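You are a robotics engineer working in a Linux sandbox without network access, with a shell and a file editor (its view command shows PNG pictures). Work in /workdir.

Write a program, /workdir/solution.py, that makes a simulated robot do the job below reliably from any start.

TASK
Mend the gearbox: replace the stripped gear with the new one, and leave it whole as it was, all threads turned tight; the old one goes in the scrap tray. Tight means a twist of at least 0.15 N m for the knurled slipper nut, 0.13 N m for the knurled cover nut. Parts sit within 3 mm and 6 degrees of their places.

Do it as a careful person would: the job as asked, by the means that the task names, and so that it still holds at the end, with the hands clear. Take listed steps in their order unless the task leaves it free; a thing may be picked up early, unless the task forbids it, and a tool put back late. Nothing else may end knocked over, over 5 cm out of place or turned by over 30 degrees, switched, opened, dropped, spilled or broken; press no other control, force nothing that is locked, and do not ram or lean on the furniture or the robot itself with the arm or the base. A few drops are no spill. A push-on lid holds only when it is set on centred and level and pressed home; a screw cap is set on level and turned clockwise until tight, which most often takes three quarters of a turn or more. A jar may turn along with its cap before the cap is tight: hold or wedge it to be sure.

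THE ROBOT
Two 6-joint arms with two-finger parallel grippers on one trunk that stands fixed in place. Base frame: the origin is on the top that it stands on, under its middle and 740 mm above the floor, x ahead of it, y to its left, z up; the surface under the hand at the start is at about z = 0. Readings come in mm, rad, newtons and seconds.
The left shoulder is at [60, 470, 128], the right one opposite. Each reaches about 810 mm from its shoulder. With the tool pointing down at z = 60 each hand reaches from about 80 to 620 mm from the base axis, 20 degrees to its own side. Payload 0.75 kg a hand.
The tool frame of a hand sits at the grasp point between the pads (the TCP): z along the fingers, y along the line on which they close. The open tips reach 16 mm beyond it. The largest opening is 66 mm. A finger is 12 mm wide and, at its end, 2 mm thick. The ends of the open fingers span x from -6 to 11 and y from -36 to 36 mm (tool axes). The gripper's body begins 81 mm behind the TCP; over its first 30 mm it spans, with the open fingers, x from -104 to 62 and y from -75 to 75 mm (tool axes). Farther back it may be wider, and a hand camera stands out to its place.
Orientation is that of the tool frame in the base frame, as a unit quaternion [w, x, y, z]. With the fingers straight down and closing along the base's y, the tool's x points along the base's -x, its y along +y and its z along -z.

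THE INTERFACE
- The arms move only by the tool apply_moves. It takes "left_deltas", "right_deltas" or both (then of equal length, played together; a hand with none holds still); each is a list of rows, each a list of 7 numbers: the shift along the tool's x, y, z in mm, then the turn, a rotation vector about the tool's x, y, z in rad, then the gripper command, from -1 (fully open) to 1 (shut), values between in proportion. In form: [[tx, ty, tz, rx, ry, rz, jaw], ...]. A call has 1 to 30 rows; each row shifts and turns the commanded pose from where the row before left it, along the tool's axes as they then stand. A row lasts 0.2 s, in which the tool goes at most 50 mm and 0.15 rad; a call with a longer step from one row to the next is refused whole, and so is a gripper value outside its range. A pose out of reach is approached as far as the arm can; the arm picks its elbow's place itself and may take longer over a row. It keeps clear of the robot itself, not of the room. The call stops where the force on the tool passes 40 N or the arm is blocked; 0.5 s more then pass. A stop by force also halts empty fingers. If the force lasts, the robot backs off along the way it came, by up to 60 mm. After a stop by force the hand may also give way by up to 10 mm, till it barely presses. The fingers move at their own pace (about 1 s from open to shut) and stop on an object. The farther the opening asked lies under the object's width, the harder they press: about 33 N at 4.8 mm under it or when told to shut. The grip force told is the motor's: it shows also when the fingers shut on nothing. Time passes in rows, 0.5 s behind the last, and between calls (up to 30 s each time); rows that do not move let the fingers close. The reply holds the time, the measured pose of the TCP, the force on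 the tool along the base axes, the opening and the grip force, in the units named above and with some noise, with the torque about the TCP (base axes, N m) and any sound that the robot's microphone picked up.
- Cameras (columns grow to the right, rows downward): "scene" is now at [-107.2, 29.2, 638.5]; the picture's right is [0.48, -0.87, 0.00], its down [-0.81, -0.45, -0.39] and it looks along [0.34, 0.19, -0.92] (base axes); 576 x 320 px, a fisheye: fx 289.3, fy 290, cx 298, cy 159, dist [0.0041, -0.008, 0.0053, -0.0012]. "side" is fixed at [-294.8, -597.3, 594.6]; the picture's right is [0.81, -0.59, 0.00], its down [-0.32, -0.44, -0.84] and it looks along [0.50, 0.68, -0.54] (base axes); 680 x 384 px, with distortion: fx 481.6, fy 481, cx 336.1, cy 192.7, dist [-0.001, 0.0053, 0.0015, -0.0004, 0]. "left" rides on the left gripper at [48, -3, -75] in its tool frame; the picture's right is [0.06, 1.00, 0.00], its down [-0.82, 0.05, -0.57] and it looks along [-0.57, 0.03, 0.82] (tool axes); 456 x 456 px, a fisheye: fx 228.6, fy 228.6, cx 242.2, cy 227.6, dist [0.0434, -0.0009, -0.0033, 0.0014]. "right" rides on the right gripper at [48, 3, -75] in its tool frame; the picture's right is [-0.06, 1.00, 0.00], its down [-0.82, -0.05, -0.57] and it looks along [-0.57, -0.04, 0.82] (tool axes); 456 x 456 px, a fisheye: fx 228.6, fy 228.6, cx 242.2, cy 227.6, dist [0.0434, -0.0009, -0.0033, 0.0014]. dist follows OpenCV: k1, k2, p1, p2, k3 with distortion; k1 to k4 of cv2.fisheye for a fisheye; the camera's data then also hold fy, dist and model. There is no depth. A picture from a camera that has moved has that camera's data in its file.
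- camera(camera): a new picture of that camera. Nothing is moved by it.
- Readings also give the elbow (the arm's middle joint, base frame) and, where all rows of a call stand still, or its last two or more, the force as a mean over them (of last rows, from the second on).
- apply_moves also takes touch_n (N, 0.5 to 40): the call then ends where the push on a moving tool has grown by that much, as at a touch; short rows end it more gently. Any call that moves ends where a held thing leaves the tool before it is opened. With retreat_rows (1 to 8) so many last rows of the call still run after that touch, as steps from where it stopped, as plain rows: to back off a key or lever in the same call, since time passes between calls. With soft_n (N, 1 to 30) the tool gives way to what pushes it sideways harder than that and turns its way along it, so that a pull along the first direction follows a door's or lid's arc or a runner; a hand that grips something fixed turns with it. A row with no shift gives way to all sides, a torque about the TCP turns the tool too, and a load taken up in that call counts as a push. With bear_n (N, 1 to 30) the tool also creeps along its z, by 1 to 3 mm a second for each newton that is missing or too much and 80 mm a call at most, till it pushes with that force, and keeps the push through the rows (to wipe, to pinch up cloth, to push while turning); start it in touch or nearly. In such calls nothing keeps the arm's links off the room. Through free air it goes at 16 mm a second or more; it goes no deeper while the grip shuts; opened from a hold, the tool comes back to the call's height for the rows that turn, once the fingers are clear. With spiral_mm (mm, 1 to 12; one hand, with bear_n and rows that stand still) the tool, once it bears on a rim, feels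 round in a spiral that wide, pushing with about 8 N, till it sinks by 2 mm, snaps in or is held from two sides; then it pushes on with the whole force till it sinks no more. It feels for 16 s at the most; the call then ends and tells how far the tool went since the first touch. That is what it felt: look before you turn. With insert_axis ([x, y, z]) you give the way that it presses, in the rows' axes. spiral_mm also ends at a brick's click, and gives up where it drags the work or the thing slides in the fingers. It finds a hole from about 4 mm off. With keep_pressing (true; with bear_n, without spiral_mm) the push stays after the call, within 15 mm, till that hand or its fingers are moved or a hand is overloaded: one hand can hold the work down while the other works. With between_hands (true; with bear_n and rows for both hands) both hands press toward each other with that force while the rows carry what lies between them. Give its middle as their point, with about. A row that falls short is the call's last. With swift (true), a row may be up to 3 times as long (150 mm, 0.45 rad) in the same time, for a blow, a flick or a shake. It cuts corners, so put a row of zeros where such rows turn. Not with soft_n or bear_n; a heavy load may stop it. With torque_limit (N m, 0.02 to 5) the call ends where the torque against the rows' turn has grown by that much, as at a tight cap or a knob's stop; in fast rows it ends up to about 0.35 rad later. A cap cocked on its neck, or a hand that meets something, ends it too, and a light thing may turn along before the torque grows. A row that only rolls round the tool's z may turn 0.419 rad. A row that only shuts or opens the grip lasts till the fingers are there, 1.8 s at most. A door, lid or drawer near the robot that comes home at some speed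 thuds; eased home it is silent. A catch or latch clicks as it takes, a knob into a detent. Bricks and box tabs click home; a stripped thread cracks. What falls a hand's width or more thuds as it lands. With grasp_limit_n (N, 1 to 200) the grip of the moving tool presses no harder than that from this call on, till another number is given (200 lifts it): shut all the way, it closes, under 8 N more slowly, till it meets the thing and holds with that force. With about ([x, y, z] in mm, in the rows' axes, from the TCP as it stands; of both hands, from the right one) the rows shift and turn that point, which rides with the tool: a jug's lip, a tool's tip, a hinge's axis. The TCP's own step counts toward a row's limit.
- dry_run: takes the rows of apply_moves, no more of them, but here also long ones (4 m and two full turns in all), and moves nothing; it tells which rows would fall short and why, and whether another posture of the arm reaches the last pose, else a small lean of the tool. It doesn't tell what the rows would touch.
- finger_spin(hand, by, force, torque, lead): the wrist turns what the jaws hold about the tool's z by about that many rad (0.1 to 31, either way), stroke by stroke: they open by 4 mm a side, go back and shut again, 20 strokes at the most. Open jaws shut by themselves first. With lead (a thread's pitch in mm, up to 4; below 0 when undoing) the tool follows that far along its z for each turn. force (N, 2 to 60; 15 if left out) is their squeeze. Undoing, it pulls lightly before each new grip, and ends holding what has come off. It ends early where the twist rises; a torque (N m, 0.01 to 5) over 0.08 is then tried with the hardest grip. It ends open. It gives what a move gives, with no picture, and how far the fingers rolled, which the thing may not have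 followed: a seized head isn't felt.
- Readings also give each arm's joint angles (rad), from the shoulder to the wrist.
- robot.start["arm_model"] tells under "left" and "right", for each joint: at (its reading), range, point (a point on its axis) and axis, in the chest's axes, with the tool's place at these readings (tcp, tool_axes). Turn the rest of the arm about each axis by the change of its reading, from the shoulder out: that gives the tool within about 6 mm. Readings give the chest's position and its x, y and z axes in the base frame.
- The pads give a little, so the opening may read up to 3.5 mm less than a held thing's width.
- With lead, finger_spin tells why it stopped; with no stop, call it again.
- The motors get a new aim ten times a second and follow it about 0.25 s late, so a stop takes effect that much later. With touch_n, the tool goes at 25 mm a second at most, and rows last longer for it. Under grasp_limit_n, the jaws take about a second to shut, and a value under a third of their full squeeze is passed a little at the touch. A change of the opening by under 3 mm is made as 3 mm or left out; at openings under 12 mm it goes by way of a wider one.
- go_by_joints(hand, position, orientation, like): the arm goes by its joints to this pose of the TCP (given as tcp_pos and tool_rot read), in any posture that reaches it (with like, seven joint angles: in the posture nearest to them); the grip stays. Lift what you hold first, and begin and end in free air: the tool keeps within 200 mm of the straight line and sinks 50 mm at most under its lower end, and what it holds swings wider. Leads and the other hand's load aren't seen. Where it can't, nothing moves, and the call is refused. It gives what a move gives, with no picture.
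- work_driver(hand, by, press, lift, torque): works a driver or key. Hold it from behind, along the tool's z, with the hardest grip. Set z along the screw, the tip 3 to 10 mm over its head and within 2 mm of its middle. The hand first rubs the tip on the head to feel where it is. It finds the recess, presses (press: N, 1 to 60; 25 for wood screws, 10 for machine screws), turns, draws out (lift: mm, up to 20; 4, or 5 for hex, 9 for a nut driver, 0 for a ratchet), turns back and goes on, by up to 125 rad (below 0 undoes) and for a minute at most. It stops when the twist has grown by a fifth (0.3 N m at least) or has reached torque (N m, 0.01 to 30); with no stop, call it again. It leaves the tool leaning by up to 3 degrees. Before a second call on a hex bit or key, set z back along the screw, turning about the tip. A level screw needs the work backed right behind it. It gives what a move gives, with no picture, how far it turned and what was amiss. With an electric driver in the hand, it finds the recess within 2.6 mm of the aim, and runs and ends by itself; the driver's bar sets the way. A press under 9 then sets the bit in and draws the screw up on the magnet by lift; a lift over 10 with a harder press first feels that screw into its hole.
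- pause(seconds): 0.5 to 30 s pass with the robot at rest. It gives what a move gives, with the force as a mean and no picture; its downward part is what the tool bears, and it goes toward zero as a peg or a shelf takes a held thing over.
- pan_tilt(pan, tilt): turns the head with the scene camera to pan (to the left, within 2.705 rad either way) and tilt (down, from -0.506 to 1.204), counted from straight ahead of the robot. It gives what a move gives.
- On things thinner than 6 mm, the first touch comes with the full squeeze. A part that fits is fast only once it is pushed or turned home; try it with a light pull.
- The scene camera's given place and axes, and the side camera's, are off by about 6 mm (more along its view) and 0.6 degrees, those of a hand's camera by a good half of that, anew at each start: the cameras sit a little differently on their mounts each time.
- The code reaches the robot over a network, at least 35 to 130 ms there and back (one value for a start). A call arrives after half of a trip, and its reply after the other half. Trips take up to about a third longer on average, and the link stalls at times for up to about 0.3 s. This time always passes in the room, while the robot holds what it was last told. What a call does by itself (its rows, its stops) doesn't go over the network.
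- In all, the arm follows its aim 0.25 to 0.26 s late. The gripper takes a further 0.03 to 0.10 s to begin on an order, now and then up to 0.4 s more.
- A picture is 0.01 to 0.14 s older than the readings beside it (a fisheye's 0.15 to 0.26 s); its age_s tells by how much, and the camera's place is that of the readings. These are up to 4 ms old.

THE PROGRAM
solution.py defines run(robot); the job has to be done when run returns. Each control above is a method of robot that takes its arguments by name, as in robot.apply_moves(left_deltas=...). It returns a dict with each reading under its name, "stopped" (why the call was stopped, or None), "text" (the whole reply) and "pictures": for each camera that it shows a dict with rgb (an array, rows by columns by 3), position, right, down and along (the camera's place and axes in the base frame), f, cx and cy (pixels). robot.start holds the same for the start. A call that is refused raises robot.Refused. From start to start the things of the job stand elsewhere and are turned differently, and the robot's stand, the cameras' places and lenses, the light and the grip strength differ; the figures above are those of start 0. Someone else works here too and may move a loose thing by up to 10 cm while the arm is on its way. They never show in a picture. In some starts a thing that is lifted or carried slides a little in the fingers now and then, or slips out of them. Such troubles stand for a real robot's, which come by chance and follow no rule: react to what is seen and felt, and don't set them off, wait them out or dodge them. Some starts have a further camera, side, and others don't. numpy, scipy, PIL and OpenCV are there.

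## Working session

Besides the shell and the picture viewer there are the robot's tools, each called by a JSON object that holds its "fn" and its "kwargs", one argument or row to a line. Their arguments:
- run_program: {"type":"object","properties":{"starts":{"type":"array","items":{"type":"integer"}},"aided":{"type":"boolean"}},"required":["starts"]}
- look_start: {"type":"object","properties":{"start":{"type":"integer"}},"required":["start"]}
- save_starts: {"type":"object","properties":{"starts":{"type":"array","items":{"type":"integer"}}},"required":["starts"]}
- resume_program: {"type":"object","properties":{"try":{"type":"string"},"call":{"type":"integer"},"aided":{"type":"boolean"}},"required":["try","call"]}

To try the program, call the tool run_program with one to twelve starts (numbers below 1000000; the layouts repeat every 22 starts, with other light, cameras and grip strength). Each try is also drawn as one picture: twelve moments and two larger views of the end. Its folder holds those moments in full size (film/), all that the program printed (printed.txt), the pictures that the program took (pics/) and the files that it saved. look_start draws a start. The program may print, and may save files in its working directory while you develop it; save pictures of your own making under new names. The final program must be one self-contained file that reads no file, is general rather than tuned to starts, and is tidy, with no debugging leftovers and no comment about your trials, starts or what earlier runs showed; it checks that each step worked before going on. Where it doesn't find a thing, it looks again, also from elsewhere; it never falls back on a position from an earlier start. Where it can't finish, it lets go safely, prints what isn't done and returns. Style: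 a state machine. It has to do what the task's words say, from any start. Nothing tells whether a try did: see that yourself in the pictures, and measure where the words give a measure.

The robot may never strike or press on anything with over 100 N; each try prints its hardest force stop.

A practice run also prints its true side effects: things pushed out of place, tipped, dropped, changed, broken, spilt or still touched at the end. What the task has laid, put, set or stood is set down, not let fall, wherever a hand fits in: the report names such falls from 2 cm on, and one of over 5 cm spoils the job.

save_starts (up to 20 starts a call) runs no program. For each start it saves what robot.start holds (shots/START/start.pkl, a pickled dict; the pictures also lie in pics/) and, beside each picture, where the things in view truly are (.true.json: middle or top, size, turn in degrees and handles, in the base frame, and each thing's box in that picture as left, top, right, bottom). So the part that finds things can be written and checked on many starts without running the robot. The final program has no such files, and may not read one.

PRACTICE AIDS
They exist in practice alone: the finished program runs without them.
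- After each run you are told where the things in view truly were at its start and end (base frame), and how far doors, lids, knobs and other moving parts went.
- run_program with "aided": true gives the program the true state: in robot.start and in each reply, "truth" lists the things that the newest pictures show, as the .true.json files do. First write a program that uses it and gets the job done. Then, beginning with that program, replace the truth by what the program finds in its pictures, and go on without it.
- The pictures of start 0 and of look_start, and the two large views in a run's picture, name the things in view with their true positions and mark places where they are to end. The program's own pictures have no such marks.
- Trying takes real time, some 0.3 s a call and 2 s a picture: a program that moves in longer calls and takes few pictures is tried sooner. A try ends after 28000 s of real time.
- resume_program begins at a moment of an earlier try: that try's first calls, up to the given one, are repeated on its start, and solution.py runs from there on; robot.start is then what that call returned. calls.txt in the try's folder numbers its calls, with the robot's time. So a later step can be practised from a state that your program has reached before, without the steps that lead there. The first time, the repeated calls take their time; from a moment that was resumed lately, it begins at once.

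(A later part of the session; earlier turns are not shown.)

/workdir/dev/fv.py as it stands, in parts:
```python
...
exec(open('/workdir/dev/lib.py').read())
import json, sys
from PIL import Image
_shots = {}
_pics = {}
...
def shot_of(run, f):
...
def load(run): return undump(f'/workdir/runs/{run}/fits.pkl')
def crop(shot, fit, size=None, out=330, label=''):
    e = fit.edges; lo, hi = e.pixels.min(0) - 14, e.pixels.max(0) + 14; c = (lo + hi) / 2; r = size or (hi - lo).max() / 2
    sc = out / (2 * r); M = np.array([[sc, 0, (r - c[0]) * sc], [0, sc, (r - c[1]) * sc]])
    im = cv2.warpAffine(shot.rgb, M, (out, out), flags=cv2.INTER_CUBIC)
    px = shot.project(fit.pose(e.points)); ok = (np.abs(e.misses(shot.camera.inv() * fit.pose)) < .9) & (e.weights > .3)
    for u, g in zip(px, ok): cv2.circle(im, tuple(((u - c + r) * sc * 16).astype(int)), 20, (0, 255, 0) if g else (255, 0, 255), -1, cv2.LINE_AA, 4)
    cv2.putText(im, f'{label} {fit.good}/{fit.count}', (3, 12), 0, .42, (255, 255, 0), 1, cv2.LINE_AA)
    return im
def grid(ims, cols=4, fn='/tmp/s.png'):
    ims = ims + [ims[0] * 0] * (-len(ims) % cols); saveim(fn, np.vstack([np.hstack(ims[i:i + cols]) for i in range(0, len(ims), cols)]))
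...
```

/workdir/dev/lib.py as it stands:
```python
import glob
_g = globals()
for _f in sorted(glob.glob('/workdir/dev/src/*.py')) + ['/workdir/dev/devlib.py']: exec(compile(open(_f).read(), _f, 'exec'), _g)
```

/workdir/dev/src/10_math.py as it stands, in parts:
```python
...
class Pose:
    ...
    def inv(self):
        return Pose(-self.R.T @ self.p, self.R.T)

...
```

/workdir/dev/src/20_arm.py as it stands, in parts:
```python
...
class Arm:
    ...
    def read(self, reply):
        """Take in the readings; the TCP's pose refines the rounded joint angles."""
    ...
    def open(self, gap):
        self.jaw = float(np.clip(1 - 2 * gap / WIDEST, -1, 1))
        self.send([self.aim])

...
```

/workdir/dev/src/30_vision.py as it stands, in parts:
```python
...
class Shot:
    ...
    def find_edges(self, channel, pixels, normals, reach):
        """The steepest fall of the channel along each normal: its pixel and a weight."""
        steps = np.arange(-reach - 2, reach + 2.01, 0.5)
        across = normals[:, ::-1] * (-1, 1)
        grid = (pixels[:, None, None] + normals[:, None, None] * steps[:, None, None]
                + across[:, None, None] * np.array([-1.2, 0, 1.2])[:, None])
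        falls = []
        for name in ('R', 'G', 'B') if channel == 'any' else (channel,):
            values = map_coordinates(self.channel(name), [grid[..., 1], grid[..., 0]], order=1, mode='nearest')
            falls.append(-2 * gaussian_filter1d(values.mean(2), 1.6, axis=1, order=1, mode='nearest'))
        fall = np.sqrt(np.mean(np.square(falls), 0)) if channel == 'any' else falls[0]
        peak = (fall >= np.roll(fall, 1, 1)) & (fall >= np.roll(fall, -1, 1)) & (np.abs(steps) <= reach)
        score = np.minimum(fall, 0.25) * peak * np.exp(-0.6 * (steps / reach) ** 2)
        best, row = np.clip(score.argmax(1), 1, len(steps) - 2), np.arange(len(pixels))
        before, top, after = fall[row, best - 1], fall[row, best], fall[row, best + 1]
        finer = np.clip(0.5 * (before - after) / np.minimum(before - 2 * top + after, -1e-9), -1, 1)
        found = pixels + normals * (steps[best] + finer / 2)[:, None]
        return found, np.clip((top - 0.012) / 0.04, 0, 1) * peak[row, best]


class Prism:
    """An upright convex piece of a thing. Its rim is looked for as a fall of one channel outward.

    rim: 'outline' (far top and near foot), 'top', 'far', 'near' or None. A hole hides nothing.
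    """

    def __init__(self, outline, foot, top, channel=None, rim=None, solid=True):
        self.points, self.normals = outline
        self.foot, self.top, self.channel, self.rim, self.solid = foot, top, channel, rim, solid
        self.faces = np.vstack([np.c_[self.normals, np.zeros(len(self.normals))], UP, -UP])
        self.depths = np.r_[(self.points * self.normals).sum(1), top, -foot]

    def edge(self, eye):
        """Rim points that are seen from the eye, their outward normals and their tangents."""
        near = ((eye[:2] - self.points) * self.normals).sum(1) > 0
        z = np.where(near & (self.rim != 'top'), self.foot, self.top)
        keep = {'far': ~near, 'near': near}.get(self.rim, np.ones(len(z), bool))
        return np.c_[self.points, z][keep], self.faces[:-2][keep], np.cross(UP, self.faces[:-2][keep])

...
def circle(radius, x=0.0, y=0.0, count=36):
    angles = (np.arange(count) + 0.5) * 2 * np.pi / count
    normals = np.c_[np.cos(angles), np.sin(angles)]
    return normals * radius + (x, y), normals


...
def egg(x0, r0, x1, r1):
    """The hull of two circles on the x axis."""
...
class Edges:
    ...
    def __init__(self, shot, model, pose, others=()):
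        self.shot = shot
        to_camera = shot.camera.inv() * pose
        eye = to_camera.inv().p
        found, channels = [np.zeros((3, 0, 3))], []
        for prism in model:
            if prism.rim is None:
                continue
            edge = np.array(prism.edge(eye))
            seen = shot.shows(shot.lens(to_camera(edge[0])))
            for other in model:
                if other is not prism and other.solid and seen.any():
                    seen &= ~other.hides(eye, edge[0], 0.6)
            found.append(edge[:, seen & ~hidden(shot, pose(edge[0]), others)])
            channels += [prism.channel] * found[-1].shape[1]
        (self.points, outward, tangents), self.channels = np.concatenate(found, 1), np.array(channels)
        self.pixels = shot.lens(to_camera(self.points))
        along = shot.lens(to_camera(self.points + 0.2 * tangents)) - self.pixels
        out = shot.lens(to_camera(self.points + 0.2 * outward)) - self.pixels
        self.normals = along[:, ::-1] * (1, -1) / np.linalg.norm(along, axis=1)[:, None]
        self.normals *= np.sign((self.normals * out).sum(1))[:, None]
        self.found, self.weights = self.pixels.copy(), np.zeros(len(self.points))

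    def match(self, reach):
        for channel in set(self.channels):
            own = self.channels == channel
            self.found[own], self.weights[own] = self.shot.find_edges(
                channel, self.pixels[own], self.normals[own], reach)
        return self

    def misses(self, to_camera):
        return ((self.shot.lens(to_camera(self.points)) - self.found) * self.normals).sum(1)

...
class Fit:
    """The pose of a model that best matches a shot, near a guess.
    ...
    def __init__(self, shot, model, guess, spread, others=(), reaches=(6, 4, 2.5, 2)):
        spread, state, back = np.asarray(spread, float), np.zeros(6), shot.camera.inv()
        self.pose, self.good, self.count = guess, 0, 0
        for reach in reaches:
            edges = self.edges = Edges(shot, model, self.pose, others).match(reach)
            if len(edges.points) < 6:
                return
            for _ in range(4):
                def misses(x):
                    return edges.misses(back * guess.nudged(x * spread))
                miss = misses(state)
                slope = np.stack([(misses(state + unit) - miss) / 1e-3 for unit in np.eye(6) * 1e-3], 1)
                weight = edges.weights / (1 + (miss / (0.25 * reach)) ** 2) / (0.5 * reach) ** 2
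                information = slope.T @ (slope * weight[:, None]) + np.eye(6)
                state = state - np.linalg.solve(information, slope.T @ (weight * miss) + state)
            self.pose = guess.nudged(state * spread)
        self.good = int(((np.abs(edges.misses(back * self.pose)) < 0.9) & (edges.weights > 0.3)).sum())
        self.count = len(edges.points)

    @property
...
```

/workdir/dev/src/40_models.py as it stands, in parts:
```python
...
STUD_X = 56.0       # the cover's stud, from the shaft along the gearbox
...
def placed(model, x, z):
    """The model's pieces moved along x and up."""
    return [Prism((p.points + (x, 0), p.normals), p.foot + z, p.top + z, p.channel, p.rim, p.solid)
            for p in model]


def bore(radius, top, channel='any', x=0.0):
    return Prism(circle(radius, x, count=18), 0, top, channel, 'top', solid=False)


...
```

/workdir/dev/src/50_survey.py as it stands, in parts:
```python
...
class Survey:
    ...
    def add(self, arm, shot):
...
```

```bash
cd /workdir/dev; cat > /tmp/q.py <<'E'
exec(open('fv.py').read().split("if __name__")[0])
from collections import defaultdict
for run in ('032_start21','032_start0','032_start13'):
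    F = load(run); D = defaultdict(list)
    for f in F: D[f['tag'], f['part']].append(f"{f['n']}:{f['good']}/{f['count']}")
    print(run)
    for k, v in D.items():
        if k[0] != 'add': print('  ', k, len(v), ' '.join(v[:9]))
E
python /tmp/q.py
```

```text
032_start21
   ('', 'new gear') 30 49:57/58 49:17/58 49:18/58 49:13/58 49:15/58 49:18/58 49:13/58 49:11/58 49:18/58
   ('sight_gearbox', 'cover nut') 10 52:42/44 54:27/37 66:24/34 78:27/32 86:30/36 96:30/36 106:33/35 115:32/35 128:28/36
   ('sight_held', 'cover nut') 2 146:34/36 148:33/36
   ('sight_loose', 'cover nut') 1 154:45/46
   ('sight_gearbox', 'cover') 7 157:66/81 159:63/74 672:71/74 693:75/81 716:73/78 739:78/80 760:74/79
   ('sight_held', 'cover') 17 165:14/50 167:26/50 670:42/51 672:23/52 676:43/51 691:42/50 693:17/50 697:44/50 714:40/50
   ('sight_loose', 'cover') 16 173:44/58 664:50/64 666:42/53 682:43/59 685:52/63 687:40/53 703:43/58 706:52/63 708:43/53
   ('sight_gearbox', 'slipper nut') 23 177:78/108 179:73/99 188:64/91 199:64/87 211:54/80 211:54/80 221:58/81 233:55/81 233:55/81
   ('sight_held', 'slipper nut') 5 267:31/36 270:34/36 555:35/36 558:33/36 560:30/36
   ('sight_loose', 'slipper nut') 3 276:46/46 547:46/46 549:46/46
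   ('sight_gearbox', 'collar') 6 279:81/112 281:76/105 533:78/100 535:78/100 544:73/106 544:73/106
   ('sight_held', 'collar') 5 286:30/34 288:23/34 531:25/36 533:22/33 535:25/33
   ('sight_loose', 'collar') 3 294:43/46 524:46/46 526:44/46
   ('sight_gearbox', 'spring') 6 297:74/113 297:74/113 299:73/103 508:79/100 510:81/104 521:73/101
   ('sight_held', 'spring') 5 306:26/28 308:18/28 506:25/29 508:22/29 510:22/30
   ('sight_loose', 'spring') 3 314:31/42 497:24/42 499:29/42
   ('sight_gearbox', 'pressure plate') 7 317:76/113 317:76/113 319:69/100 319:69/100 481:80/94 483:82/94 494:77/103
   ('sight_held', 'pressure plate') 5 323:45/49 325:43/49 479:40/48 481:41/48 483:39/48
   ('sight_loose', 'pressure plate') 3 331:52/66 470:49/67 472:49/62
   ('sight_gearbox', 'friction disc') 7 334:93/125 336:72/107 336:72/107 454:73/85 456:75/89 467:76/110 467:76/110
   ('sight_held', 'friction disc') 5 345:42/45 347:46/46 452:45/46 454:44/46 456:45/46
   ('sight_loose', 'friction disc') 3 353:54/54 444:54/54 446:54/54
   ('sight_gearbox', 'stripped gear') 3 357:92/125 359:68/102 359:68/102
   ('sight_held', 'stripped gear') 2 363:25/50 365:31/50
   ('sight_tray', 'stripped gear') 1 365:37/38
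   ('sight_loose', 'stripped gear') 1 373:26/58
   ('', 'stripped gear') 30 378:32/58 378:24/58 378:12/58 378:15/58 378:19/58 378:17/58 378:18/58 378:18/58 378:14/58
   ('sight_loose', 'new gear') 6 388:33/58 390:31/58 399:40/58 401:31/58 410:44/58 412:34/58
   ('sight_held', 'new gear') 3 416:27/49 418:35/50 420:36/50
   ('sight_gearbox', 'new gear') 4 418:73/81 420:72/81 441:77/115 441:77/115
   ('seen_rise', 'new gear') 4 441:21/40 441:15/39 441:13/38 441:14/39
   ('seen_rise', 'friction disc') 4 467:30/31 467:15/31 467:15/36 467:12/35
   ('seen_rise', 'pressure plate') 4 494:35/43 494:35/43 494:16/40 494:10/39
   ('seen_rise', 'spring') 4 521:18/24 521:10/23 521:11/24 521:9/22
   ('seen_rise', 'collar') 4 544:14/23 544:14/28 544:9/29 544:16/46
   ('seen_rise', 'slipper nut') 4 661:39/46 661:36/46 661:13/46 661:11/46
032_start0
   ('', 'new gear') 10 49:52/58 49:14/34 49:14/39 49:13/36 49:15/43 49:17/54 49:15/41 49:9/16 49:10/32
   ('sight_gearbox', 'cover nut') 41 52:44/64 52:45/65 54:19/52 54:21/53 64:49/67 66:25/54 66:21/52 75:28/51 75:28/51
   ('sight_held', 'cover nut') 2 269:35/36 271:35/36
   ('sight_loose', 'cover nut') 1 277:40/46
   ('sight_gearbox', 'cover') 2 281:69/78 283:56/74
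   ('sight_held', 'cover') 2 290:20/50 292:18/50
   ('sight_loose', 'cover') 1 297:45/58
   ('sight_gearbox', 'slipper nut') 12 300:87/105 302:76/97 310:72/92 318:75/94 330:74/92 342:75/92 350:78/96 361:74/95 370:74/94
   ('sight_held', 'slipper nut') 2 412:33/36 415:33/36
   ('sight_loose', 'slipper nut') 1 421:46/46
   ('sight_gearbox', 'collar') 3 424:85/111 426:72/105 426:72/105
   ('sight_held', 'collar') 2 433:31/34 435:25/33
   ('sight_loose', 'collar') 1 441:45/46
   ('sight_gearbox', 'spring') 3 444:84/108 446:66/99 446:66/99
   ('sight_held', 'spring') 2 450:15/28 453:14/27
   ('sight_loose', 'spring') 2 459:29/42 705:21/42
   ('sight_gearbox', 'pressure plate') 7 463:85/112 465:73/99 642:75/90 644:80/91 687:74/91 689:80/91 701:76/101
   ('sight_held', 'pressure plate') 9 469:42/49 471:46/49 640:45/49 642:42/50 644:40/48 655:44/50 685:46/48 687:31/48 689:33/48
   ('sight_loose', 'pressure plate') 8 477:57/67 634:58/68 636:53/63 661:54/64 664:56/68 666:54/64 678:56/67 680:54/62
   ('sight_gearbox', 'friction disc') 6 480:86/120 482:69/96 617:76/91 619:79/88 631:68/103 631:68/103
   ('sight_held', 'friction disc') 5 487:40/44 490:42/44 614:42/44 617:37/44 619:38/44
   ('sight_loose', 'friction disc') 3 496:53/54 603:54/54 605:54/54
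   ('sight_gearbox', 'stripped gear') 2 501:96/104 503:62/80
   ('sight_held', 'stripped gear') 3 511:33/50 513:30/50 520:31/50
   ('sight_tray', 'stripped gear') 2 513:14/18 520:20/20
   ('sight_loose', 'stripped gear') 1 528:29/58
   ('', 'stripped gear') 100 533:30/58 533:17/58 533:15/58 533:17/58 533:7/42 533:12/58 533:13/58 533:12/58 533:11/58
   ('sight_loose', 'new gear') 2 571:35/58 573:34/58
   ('sight_held', 'new gear') 3 577:33/49 579:32/49 581:31/49
   ('sight_gearbox', 'new gear') 4 579:72/79 581:74/81 599:75/108 599:75/108
   ('seen_rise', 'new gear') 4 599:23/42 599:21/42 599:12/42 599:10/39
   ('seen_rise', 'friction disc') 4 631:30/31 631:29/31 631:14/37 631:9/37
   ('', 'pressure plate') 10 675:50/67 675:13/66 675:33/67 675:23/66 675:17/67 675:23/67 675:16/67 675:21/66 675:20/66
   ('seen_rise', 'pressure plate') 4 701:39/46 701:32/43 701:13/38 701:9/37
   ('', 'spring') 300 710:24/42 710:16/42 710:13/42 710:11/42 710:16/42 710:11/42 710:6/42 710:15/42 710:0/0
032_start13
   ('', 'new gear') 50 48:51/58 48:18/58 48:19/56 48:15/58 48:14/21 48:15/58 48:18/58 48:10/58 48:17/58
   ('sight_gearbox', 'cover nut') 64 51:53/66 53:41/53 61:30/47 61:29/47 68:31/50 68:25/50 76:30/47 76:30/47 84:31/47
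   ('sight_held', 'cover nut') 2 371:30/38 373:35/38
   ('sight_loose', 'cover nut') 1 379:44/46
   ('sight_gearbox', 'cover') 2 382:62/78 384:53/73
   ('sight_held', 'cover') 2 388:24/53 390:29/53
   ('sight_loose', 'cover') 1 396:40/62
   ('sight_gearbox', 'slipper nut') 9 399:50/71 401:50/67 411:47/63 420:47/62 431:51/65 444:50/64 453:51/65 462:50/64 471:55/66
   ('sight_held', 'slipper nut') 2 483:30/37 486:34/37
   ('sight_loose', 'slipper nut') 1 492:43/46
   ('sight_gearbox', 'collar') 2 496:79/109 498:75/105
   ('sight_held', 'collar') 2 503:24/35 505:27/34
   ('sight_loose', 'collar') 1 511:43/46
   ('sight_gearbox', 'spring') 2 514:79/108 516:69/98
   ('sight_held', 'spring') 2 521:19/32 523:23/32
   ('sight_loose', 'spring') 1 529:33/42
   ('sight_gearbox', 'pressure plate') 2 532:86/116 534:64/85
   ('sight_held', 'pressure plate') 2 539:45/48 541:47/49
   ('sight_loose', 'pressure plate') 1 548:45/64
   ('sight_gearbox', 'friction disc') 4 551:81/122 551:81/122 553:59/89 553:59/89
   ('sight_held', 'friction disc') 2 559:43/44 561:44/44
   ('sight_loose', 'friction disc') 1 567:54/54
   ('sight_gearbox', 'stripped gear') 2 571:70/75 573:41/50
   ('sight_held', 'stripped gear') 2 577:23/48 579:19/49
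   ('sight_tray', 'stripped gear') 1 579:17/30
   ('sight_loose', 'stripped gear') 1 586:25/58
   ('', 'stripped gear') 20 591:33/58 591:19/58 591:17/58 591:11/58 591:16/58 591:22/58 591:12/58 591:13/58 591:15/58
   ('sight_loose', 'new gear') 9 598:32/58 600:29/58 609:36/58 611:30/58 620:30/58 628:35/58 630:28/58 639:34/58 641:31/58
```

```bash
cd /workdir/dev; OMP_NUM_THREADS=1 python fv.py 032_start21:373,390,401,418,441.2,363 032_start0:528,573,579 032_start13:586,600,579
```

```text
(no output)
```

View /tmp/s.png

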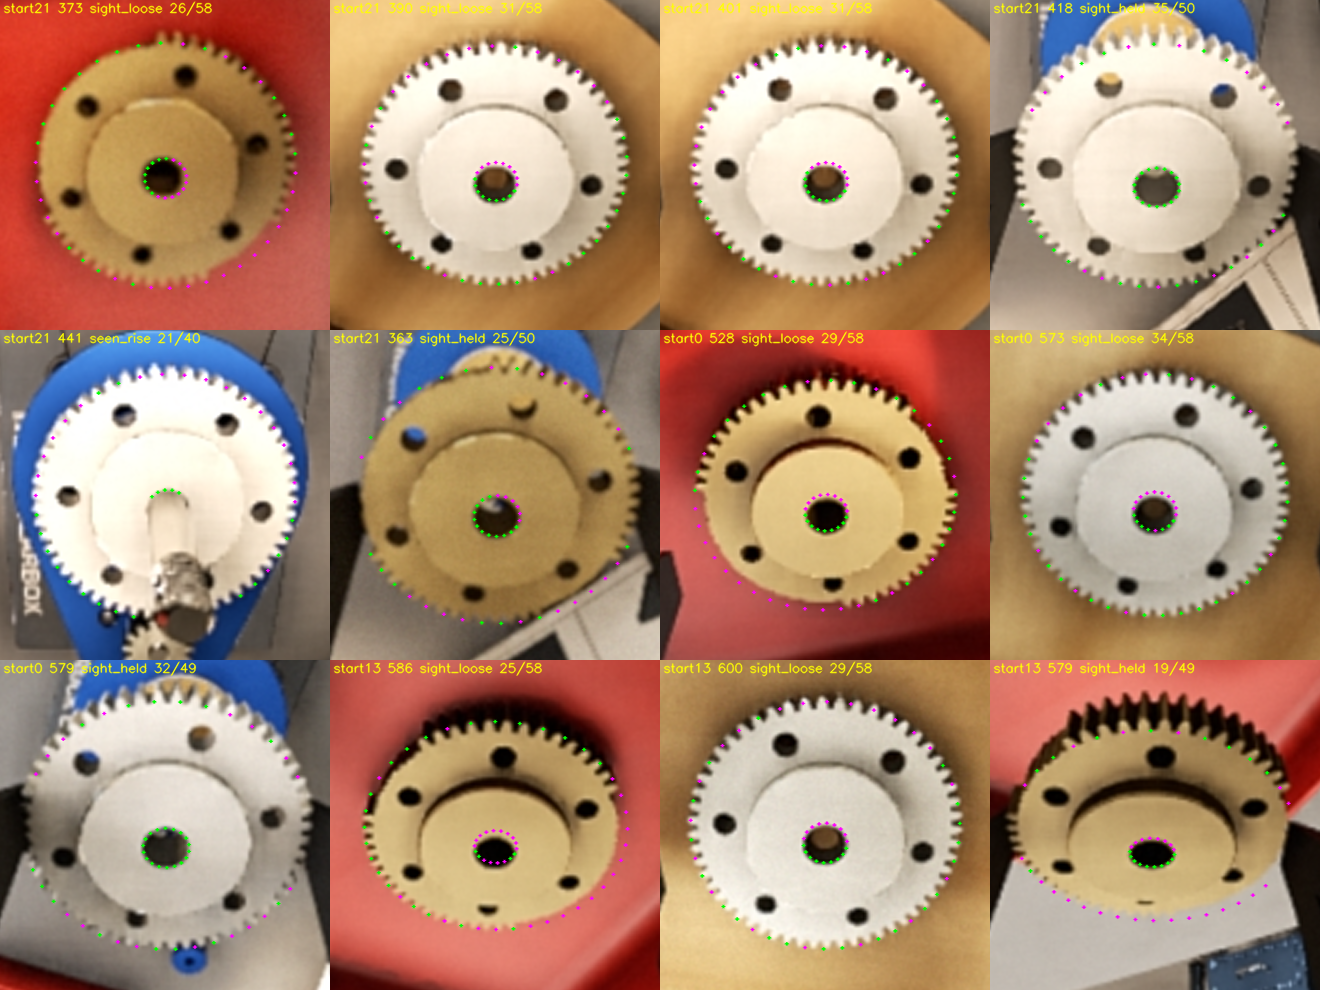

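```bash
cd /workdir/dev; python - <<'E'
import re
p='src/30_vision.py'; s=open(p).read()
s=s.replace('''    rim: 'outline' (far top and near foot), 'top', 'far', 'near' or None. A hole hides nothing.
    """

    def __init__(self, outline, foot, top, channel=None, rim=None, solid=True):
        self.points, self.normals = outline
        self.foot, self.top, self.channel, self.rim, self.solid = foot, top, channel, rim, solid
''','''    rim: 'outline' (far top and near foot), 'top', 'far', 'near' or None. A hole hides nothing.
    rough: how far teeth or coils stray from the rim.
    """

    def __init__(self, outline, foot, top, channel=None, rim=None, solid=True, rough=0.0):
        self.points, self.normals = outline
        self.foot, self.top, self.channel, self.rim, self.solid, self.rough = foot, top, channel, rim, solid, rough
''')
s=s.replace('''        found, channels = [np.zeros((3, 0, 3))], []
''','''        found, channels, rough = [np.zeros((3, 0, 3))], [], []
''')
s=s.replace('''            channels += [prism.channel] * found[-1].shape[1]
''','''            channels += [prism.channel] * found[-1].shape[1]
            rough += [prism.rough] * found[-1].shape[1]
''')
s=s.replace('''        self.normals *= np.sign((self.normals * out).sum(1))[:, None]
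        self.found, self.weights = self.pixels.copy(), np.zeros(len(self.points))
''','''        scale = (self.normals * out).sum(1) / 0.2
        self.normals *= np.sign(scale)[:, None]
        self.slack = np.abs(scale) * rough
        self.found, self.weights = self.pixels.copy(), np.zeros(len(self.points))
''')
s=s.replace('''                channel, self.pixels[own], self.normals[own], reach)
        return self
''','''                channel, self.pixels[own], self.normals[own], reach + self.slack[own])
        return self
''')
s=s.replace('''        steps = np.arange(-reach - 2, reach + 2.01, 0.5)
''','''        reach = np.reshape(reach, (-1, 1))
        steps = np.arange(-np.ceil(reach.max()) - 2, np.ceil(reach.max()) + 2.01, 0.5)
''')
s=s.replace('''                weight = edges.weights / (1 + (miss / (0.25 * reach)) ** 2) / (0.5 * reach) ** 2
''','''                scatter = 0.25 * reach + edges.slack / 2
                weight = edges.weights / (scatter ** 2 + miss ** 2) / 4
''')
s=s.replace('''        self.good = int(((np.abs(edges.misses(back * self.pose)) < 0.9) & (edges.weights > 0.3)).sum())
        self.count = len(edges.points)
''','''        self.backed = (np.abs(edges.misses(back * self.pose)) < 0.9 + edges.slack) & (edges.weights > 0.3)
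        self.good, self.count = int(self.backed.sum()), len(edges.points)
''')
open(p,'w').write(s)
p='src/40_models.py'; s=open(p).read()
s=s.replace("p.channel, p.rim, p.solid)","p.channel, p.rim, p.solid, p.rough)")
open(p,'w').write(s)
p='fv.py'; s=open(p).read()
s=s.replace("ok = (np.abs(e.misses(shot.camera.inv() * fit.pose)) < .9) & (e.weights > .3)","ok = fit.backed")
s=s.replace("import json, sys\n","import json, sys\nPrism.rough = 0.0\n")
open(p,'w').write(s)
E
cat > cal.py <<'E'
"""calibrate model numbers on recorded fits"""
exec(open('/workdir/dev/fv.py').read().split("if __name__")[0])
RUNS = ['032_start21', '032_start0', '032_start13']
_F = {}
def pick(parts, tags, runs=None, first=True):
    out = []
    for run in runs or RUNS:
        if run not in _F: _F[run] = load(run)
        seen = set()
        for f in sorted(_F[run], key=lambda f: (f['n'], -f['good'])):
            if f['part'] in parts and f['tag'] in tags and (f['n'], f['tag']) not in seen:
                seen.add((f['n'], f['tag'])); out.append((run, f, shot_of(run, f)))
    return out
def fit1(item, model, spread=None, guess='pose'):
    run, f, shot = item
    return Fit(shot, model, f[guess], spread or f['spread'], f['others'], f['reaches'])
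def soft(fit):
    if not fit.count: return 0
    e = fit.edges; m = e.misses(e.shot.camera.inv() * fit.pose)
    return np.mean(e.weights.clip(0, .5) * 2 / (1 + (m / (.6 + e.slack)) ** 2))
def tune(items, make, x, steps, rounds=2):
    x = list(x); sc = lambda x: np.mean([soft(fit1(it, make(*x))) for it in items]); best = sc(x)
    for r in range(rounds):
        for i, st in enumerate(steps):
            if not st: continue
            for d in (1, -1):
                moved = False
                while True:
                    y = list(x); y[i] = round(y[i] + d * st, 3); s = sc(y)
                    if s <= best: break
                    x, best, moved = y, s, True
                if moved: break
        print(x, round(best, 3), flush=True)
    return x
def show(items, model, n=12, cols=4, out=330):
    fits = [fit1(it, model, guess='guess') for it in items]
    print(' '.join(f"{it[1]['n']}{it[1]['tag'][6]}:{f.good}/{f.count}" for it, f in zip(items, fits)))
    order = sorted(range(len(items)), key=lambda i: fits[i].share)[:n]
    grid([crop(items[i][2], fits[i], out=out, label=f"{items[i][0][9:]} {items[i][1]['n']} {items[i][1]['tag']}") for i in order if fits[i].count], cols)
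E
cat > /tmp/q.py <<'E'
exec(open('cal.py').read())
items = pick(['new gear'], ['sight_loose', 'sight_held', 'seen_rise'])
def make(r, top, rh, hub, rb, rough): return [Prism(circle(r, count=40), 0, top, 'any', 'top', rough=rough), Prism(circle(rh, count=24), top, hub, 'any', 'top'), bore(rb, hub, 'dark')]
x = tune(items, make, [27, 8, 15.5, 12, 4.1, 0.9], [.2, .5, .2, .4, .08, 0])
show(items + pick(['stripped gear'], ['sight_loose', 'sight_held']), make(*x))
E
time OMP_NUM_THREADS=1 python /tmp/q.py
```

```text
[27.8, 7.5, 15.7, 11.6, 3.94, 0.9] 0.751
[28.0, 7.0, 15.7, 11.6, 3.94, 0.9] 0.754
388l:71/82 390l:74/82 399l:73/82 401l:75/82 410l:73/82 412l:78/82 416h:68/74 418h:66/74 420h:64/74 441i:51/58 571l:75/82 573l:72/82 577h:65/74 579h:65/74 581h:62/74 599i:59/61 598l:61/82 600l:68/82 609l:64/82 611l:67/82 620l:67/82 628l:63/82 630l:68/82 639l:65/82 641l:67/82 363h:57/74 365h:51/74 373l:52/82 511h:63/75 513h:69/74 520h:68/74 528l:66/82 577h:55/74 579h:61/74 586l:62/82
real	0m13.758s
user	0m12.650s
sys	0m0.220s
```

View /tmp/s.png

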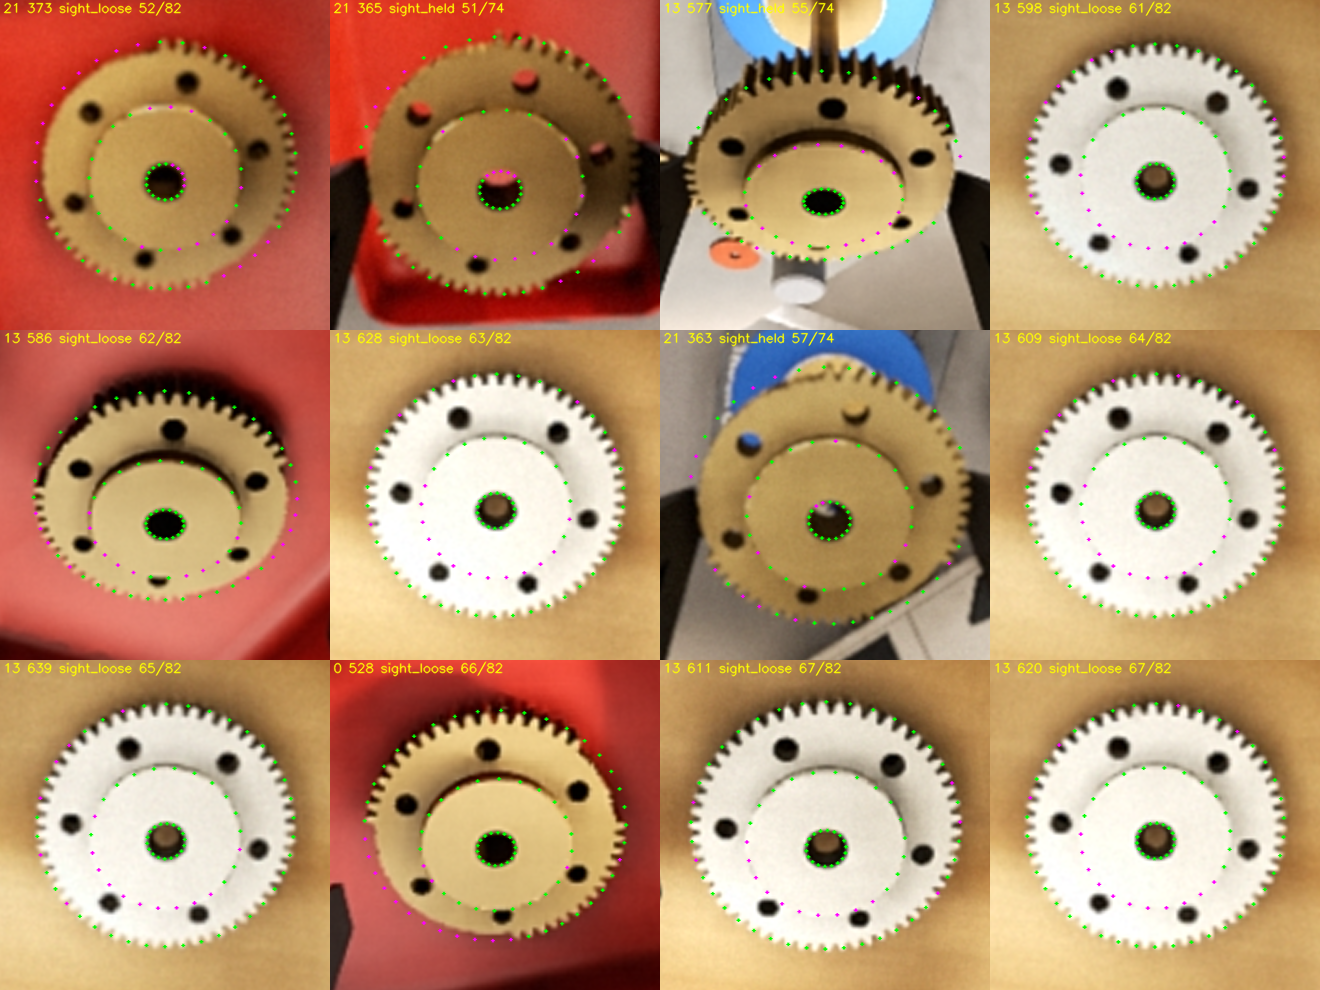

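```bash
cd /workdir/dev; cat > /tmp/q.py <<'E'
exec(open('cal.py').read())
items = pick(['cover'], ['sight_loose', 'sight_held'])
def make(r0, r1, top, foot, rk, tk, rb): return [Prism(egg(0, r0, STUD_X, r1), foot, top, 'any', 'top'), Prism(circle(rk), top, tk, 'any', 'top'), bore(rb, top, 'dark', STUD_X)]
x = tune(items, make, [33.4, 15.6, 33, 0, 16, 72, 3.5], [.3, .3, .5, 0, .3, .5, .1])
show(items, make(*x))
E
time OMP_NUM_THREADS=1 python /tmp/q.py
```

```text
[32.5, 15.6, 33.5, 0, 16, 72, 2.9] 0.692
[32.5, 15.3, 33.5, 0, 16, 71.5, 2.9] 0.713
165h:37/73 167h:35/71 173l:83/95 664l:88/100 666l:85/89 670h:67/73 672h:55/73 676h:69/73 682l:83/95 685l:90/100 687l:83/91 691h:70/73 693h:60/73 697h:72/73 703l:82/95 706l:89/99 708l:80/90 714h:69/73 716h:60/73 720h:68/73 726l:87/93 729l:90/101 731l:79/88 737h:66/73 739h:59/72 743h:70/72 749l:81/95 752l:86/100 754l:81/89 758h:67/73 760h:61/73 764h:64/73 770l:83/92 290h:43/72 292h:39/72 297l:86/96 388h:58/75 390h:56/74 396l:71/98
real	0m25.906s
user	0m23.856s
sys	0m0.279s
```

View /tmp/s.png

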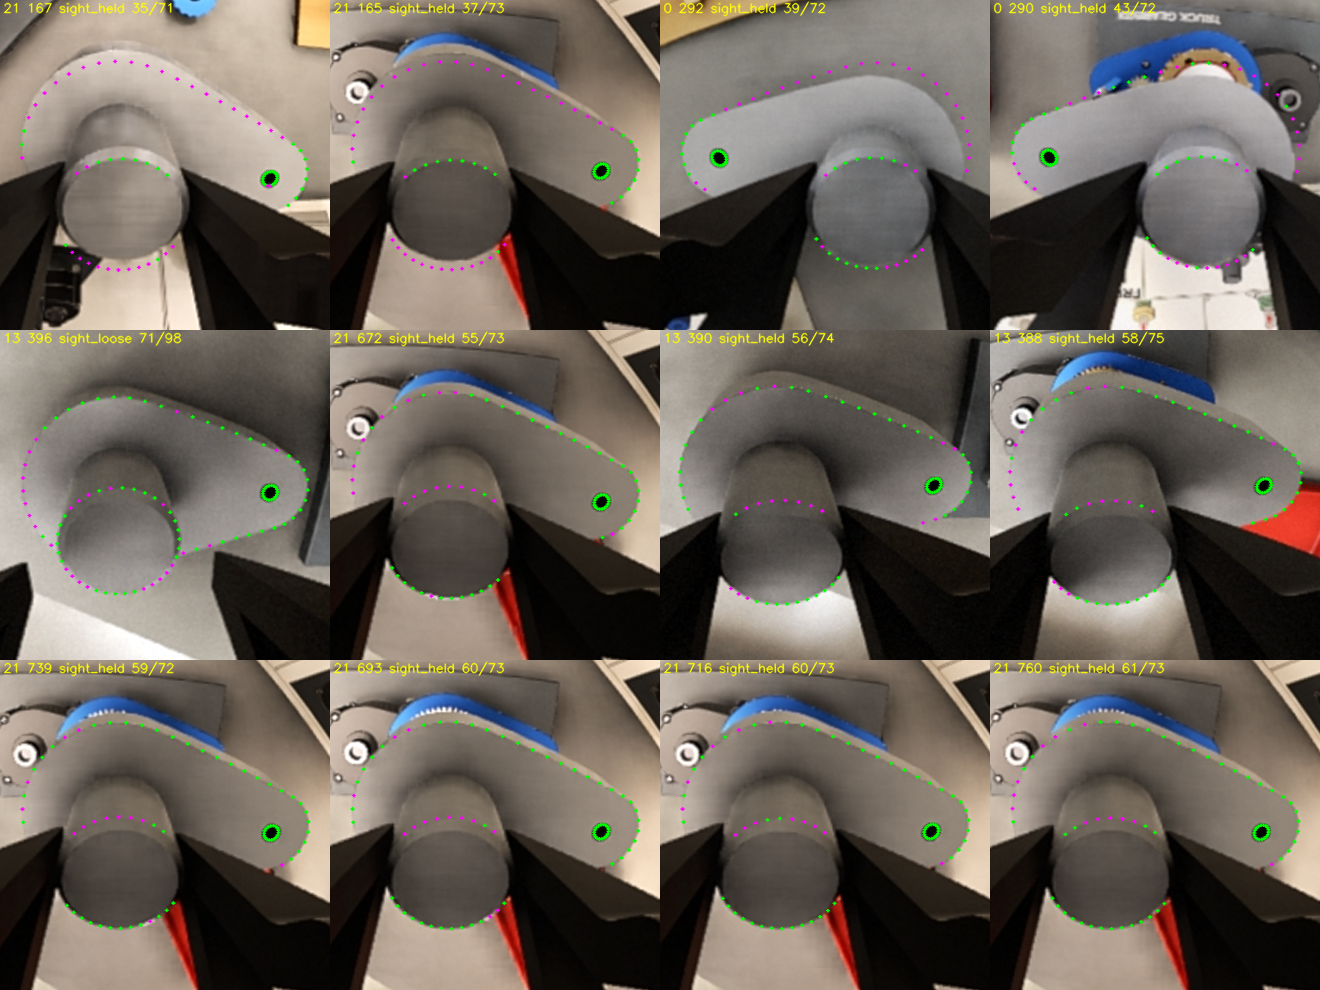

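```bash
cd /workdir/runs; for s in 21 0 13; do grep -A14 "== take_off cover" 032_start$s/log.txt | cut -c1-170; done
```

```text
 154 == take_off cover t=376
 157     box 66/81 [1.0 -0.2 -0.1] z0.1 T[208, 11] y-50 t0
 159     box 63/74 [0.2 -0.7 -0.3] z0.0 T[208, 11] y-50 t0
 163     grasp miss [-0.5 0.4 -1.0 -0.2 -0.2 -0.0] gap 32.0 32.0
 165     held 14/50 [0.0 0.0 0.0] [-0.9 0.4 51.0] tilt 0.9 gap 32.0 foot 142.3 ASKEW T[223, -5] y-53 t0 z[143.0, 215.0]
 165     grip left [-90.0 0.0 0.0] onward True
 165 == set_down cover t=398
 167     held 26/50 [2.4 -0.2 0.2] [1.5 0.2 51.2] tilt 1.3 gap 32.0 foot 27.6 ASKEW T[278, 114] y79 t1 z[27.0, 100.0]
 169     press 6.0 -> 5.9 foot 0.1 off [64.9 91.8] [-2.4, 3.9, -1.1]
 170     press 6.0 -> 0.4 foot -0.3 off [64.7 91.4] [-2.0, 1.2, 4.8]
 173     loose 44/58 [0.3 -0.1 -2.4] [275.9 99.1 0.0] T[278, 117] y83 t0 z[0.0, 72.0]
 173 == unscrew slipper nut t=414
 177     box 78/108 [-0.8 1.1 0.0] z-0.2 T[208, 11] y-50 t0
 179     box 73/99 [0.0 0.4 -0.0] z-0.2 T[208, 11] y-50 t0
 182     grasp miss [-0.2 0.1 1.5 -0.0 -0.0 -0.0] gap 21.6 32.0
 277 == take_off cover t=552
 281     box 69/78 [0.5 0.5 0.4] z-0.0 T[174, 26] y-102 t
 283     box 56/74 [0.4 -0.0 0.3] z-0.0 T[174, 26] y-102 t
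 288     grasp miss [0.3 -0.3 -1.0 0.1 0.0 -0.1] gap 32.2 33.4
 290     held 20/50 [0.0 0.0 0.0] [-0.7 0.2 51.0] tilt 0.6 gap 32.2 foot 141.6 ASKEW T[175, 3] y-105 t10 z[135.0, 219.0]
 290     grip left [90.0 0.0 0.0] onward True
 290 == set_down cover t=578
 292     held 18/50 [0.0 0.0 0.0] [-0.7 0.2 51.0] tilt 0.8 gap 32.2 foot 24.7 ASKEW T[234, 259] y-105 t11 z[18.0, 102.0]
 294     press 6.0 -> 2.2 foot 4.2 off [64.7 252.1] [2.4, -2.6, 4.5]
 297     loose 45/58 [5.2 -1.4 -5.5] [243.9 275.2 0.0] T[239, 256] y-107 t0 z[0.0, 72.0]
 297 == unscrew slipper nut t=592
 300     box 87/105 [-1.6 -0.1 -0.9] z-0.1 T[174, 26] y-102 t
 302     box 76/97 [-0.2 0.1 -0.2] z-0.1 T[174, 26] y-102 t
 304     grasp miss [0.1 0.1 -0.0 0.1 0.1 -0.0] gap 21.9 33.3
 306     turn 3.60 rise 0.72 twist -0.05 gap 21.9 grip 33.3 [-0.6, 5.7, 0.2] 
 379 == take_off cover t=624
 382     box 62/78 [-0.5 -1.0 0.4] z0.1 T[418, -61] y123 t
 384     box 53/73 [0.4 0.5 -0.4] z0.0 T[418, -61] y123 t
 386     grasp miss [0.6 0.1 -0.8 0.2 -0.1 -0.0] gap 32.5 22.1
 388     held 24/53 [0.8 -0.9 -0.1] [10.1 -0.7 51.0] tilt 0.3 gap 32.5 foot 146.9  T[405, -43] y122 t1 z[147.0, 220.0]
 388     grip right [-90.0 -9.0 0.0] onward True
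 388 == set_down cover t=640
 390     held 29/53 [-0.3 0.6 0.1] [9.8 -0.1 51.1] tilt 1.1 gap 32.5 foot 25.8  T[508, -195] y122 t0 z[26.0, 98.0]
 392     press 6.0 -> 5.9 foot 0.7 off [100.7 -152.2] [-6.0, -3.0, -2.4]
 393     press 6.0 -> 0.2 foot 0.5 off [101.2 -151.6] [-0.7, -1.7, 1.9]
 396     loose 40/62 [0.6 -0.5 0.5] [515.7 -208.9 0.0] T[507, -194] y123 t0 z[0.0, 72.0]
 396 == unscrew slipper nut t=654
 399     box 50/71 [-1.3 -1.3 0.4] z-0.2 T[418, -61] y123 t
 401     box 50/67 [0.3 0.0 0.0] z-0.1 T[418, -61] y123 t
 405     grasp miss [0.3 -0.4 -0.2 -0.1 0.0 0.1] gap 21.5 21.7
```

```bash
cd /workdir/dev; cat > /tmp/q.py <<'E'
exec(open('cal.py').read())
ims = []
def sh(items, model, n=4):
    fits = [fit1(it, model, guess='guess') for it in items]
    print(' '.join(f"{it[1]['n']}{it[1]['tag'][6]}:{f.good}/{f.count}" for it, f in zip(items, fits)))
    for i in sorted(range(len(items)), key=lambda i: fits[i].share)[:n]: ims.append(crop(items[i][2], fits[i], out=260, label=f"{items[i][0][9:]} {items[i][1]['n']} {items[i][1]['tag'][6:]}"))
T = ['sight_loose', 'sight_held', 'seen_rise']
items = [it for it in pick(['cover'], T) if it[1]['n'] not in (165, 167, 290, 292) and not 700 < it[1]['n'] < 750]
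def make(r0, r1, top, rk, tk, rb): return [Prism(egg(0, r0, STUD_X, r1), 0, top, 'any', 'top'), Prism(circle(16.2), top, 69), Prism(circle(rk), 69, tk, 'any', 'top'), bore(rb, top, 'dark', STUD_X)]
x = tune(items, make, [32.5, 15.3, 33.5, 14.6, 72, 2.9], [.3, .3, .5, .3, .5, .1]); sh(items, make(*x), 5)
items = pick(['spring'], T)
def make(r, foot, top, rough): return [Prism(circle(r, count=28), foot, top, 'green', 'outline', rough=rough)]
x = tune(items, make, [6.9, 3.5, 12, .5], [.15, .5, .5, 0]); sh(items, make(*x), 5)
items = pick(['pressure plate'], T)
def make(r, top, rh, hub, rb, tb): return [Prism(circle(r), 0, top, 'any', 'top'), Prism(circle(rh, count=24), top, hub, 'any', 'far'), bore(rb, tb)]
x = tune(items, make, [19, 3.5, 9.7, 11, 4.25, 11], [.15, .4, .15, .4, .1, .4]); sh(items, make(*x), 5)
items = pick(['collar'], T)
def make(r, foot, top, rb, tb): return [Prism(circle(r, count=28), foot, top, 'yellow', 'outline'), bore(rb, tb)]
x = tune(items, make, [10.2, 4, 6.5, 4.05, 7], [.1, .4, .4, .1, .4]); sh(items, make(*x), 5)
grid(ims, 5)
E
time OMP_NUM_THREADS=1 python /tmp/q.py
```

```text
[33.1, 15.3, 32.5, 14.3, 72.5, 2.9] 0.709
[33.1, 15.6, 32.5, 14.3, 72.5, 3.0] 0.709
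173l:72/96 664l:80/101 666l:77/90 670h:69/77 672h:61/77 676h:68/77 682l:82/96 685l:81/101 687l:80/90 691h:67/76 693h:68/77 697h:68/76 752l:77/100 754l:82/91 758h:67/76 760h:64/76 764h:64/76 770l:76/92 297l:83/95 388h:67/79 390h:61/79 396l:78/98
[6.75, 3.5, 12, 0.5] 0.875
[6.75, 3.5, 12, 0.5] 0.875
306h:16/16 308h:15/16 314l:28/28 497l:28/28 499l:28/28 506h:15/15 508h:15/16 510h:13/15 521i:19/19 450h:16/16 453h:14/15 459l:27/28 705l:28/28 521h:16/18 523h:18/18 529l:28/28
[19, 3.1, 9.25, 11.4, 4.05, 11] 0.785
[19, 3.1, 9.1, 11.4, 4.05, 11] 0.786
323h:46/49 325h:42/49 331l:66/66 470l:61/67 472l:60/62 479h:39/48 481h:44/48 483h:42/48 494i:33/42 469h:43/50 471h:44/50 477l:66/67 634l:67/68 636l:62/63 640h:43/50 642h:43/50 644h:40/49 655h:42/50 661l:62/63 664l:67/68 666l:63/64 678l:66/67 680l:62/63 685h:47/51 687h:41/48 689h:41/49 701i:36/44 539h:48/49 541h:41/49 548l:56/65
[10.2, 2.8, 6.1, 4.15, 7] 0.723
[10.2, 2.4, 6.1, 4.15, 7] 0.729
286h:33/34 288h:32/34 294l:43/46 524l:46/46 526l:44/46 531h:33/36 533h:28/34 535h:29/34 544i:17/46 433h:30/34 435h:28/34 441l:39/46 503h:33/35 505h:32/34 511l:36/46
real	0m32.013s
user	0m30.341s
sys	0m0.268s
```

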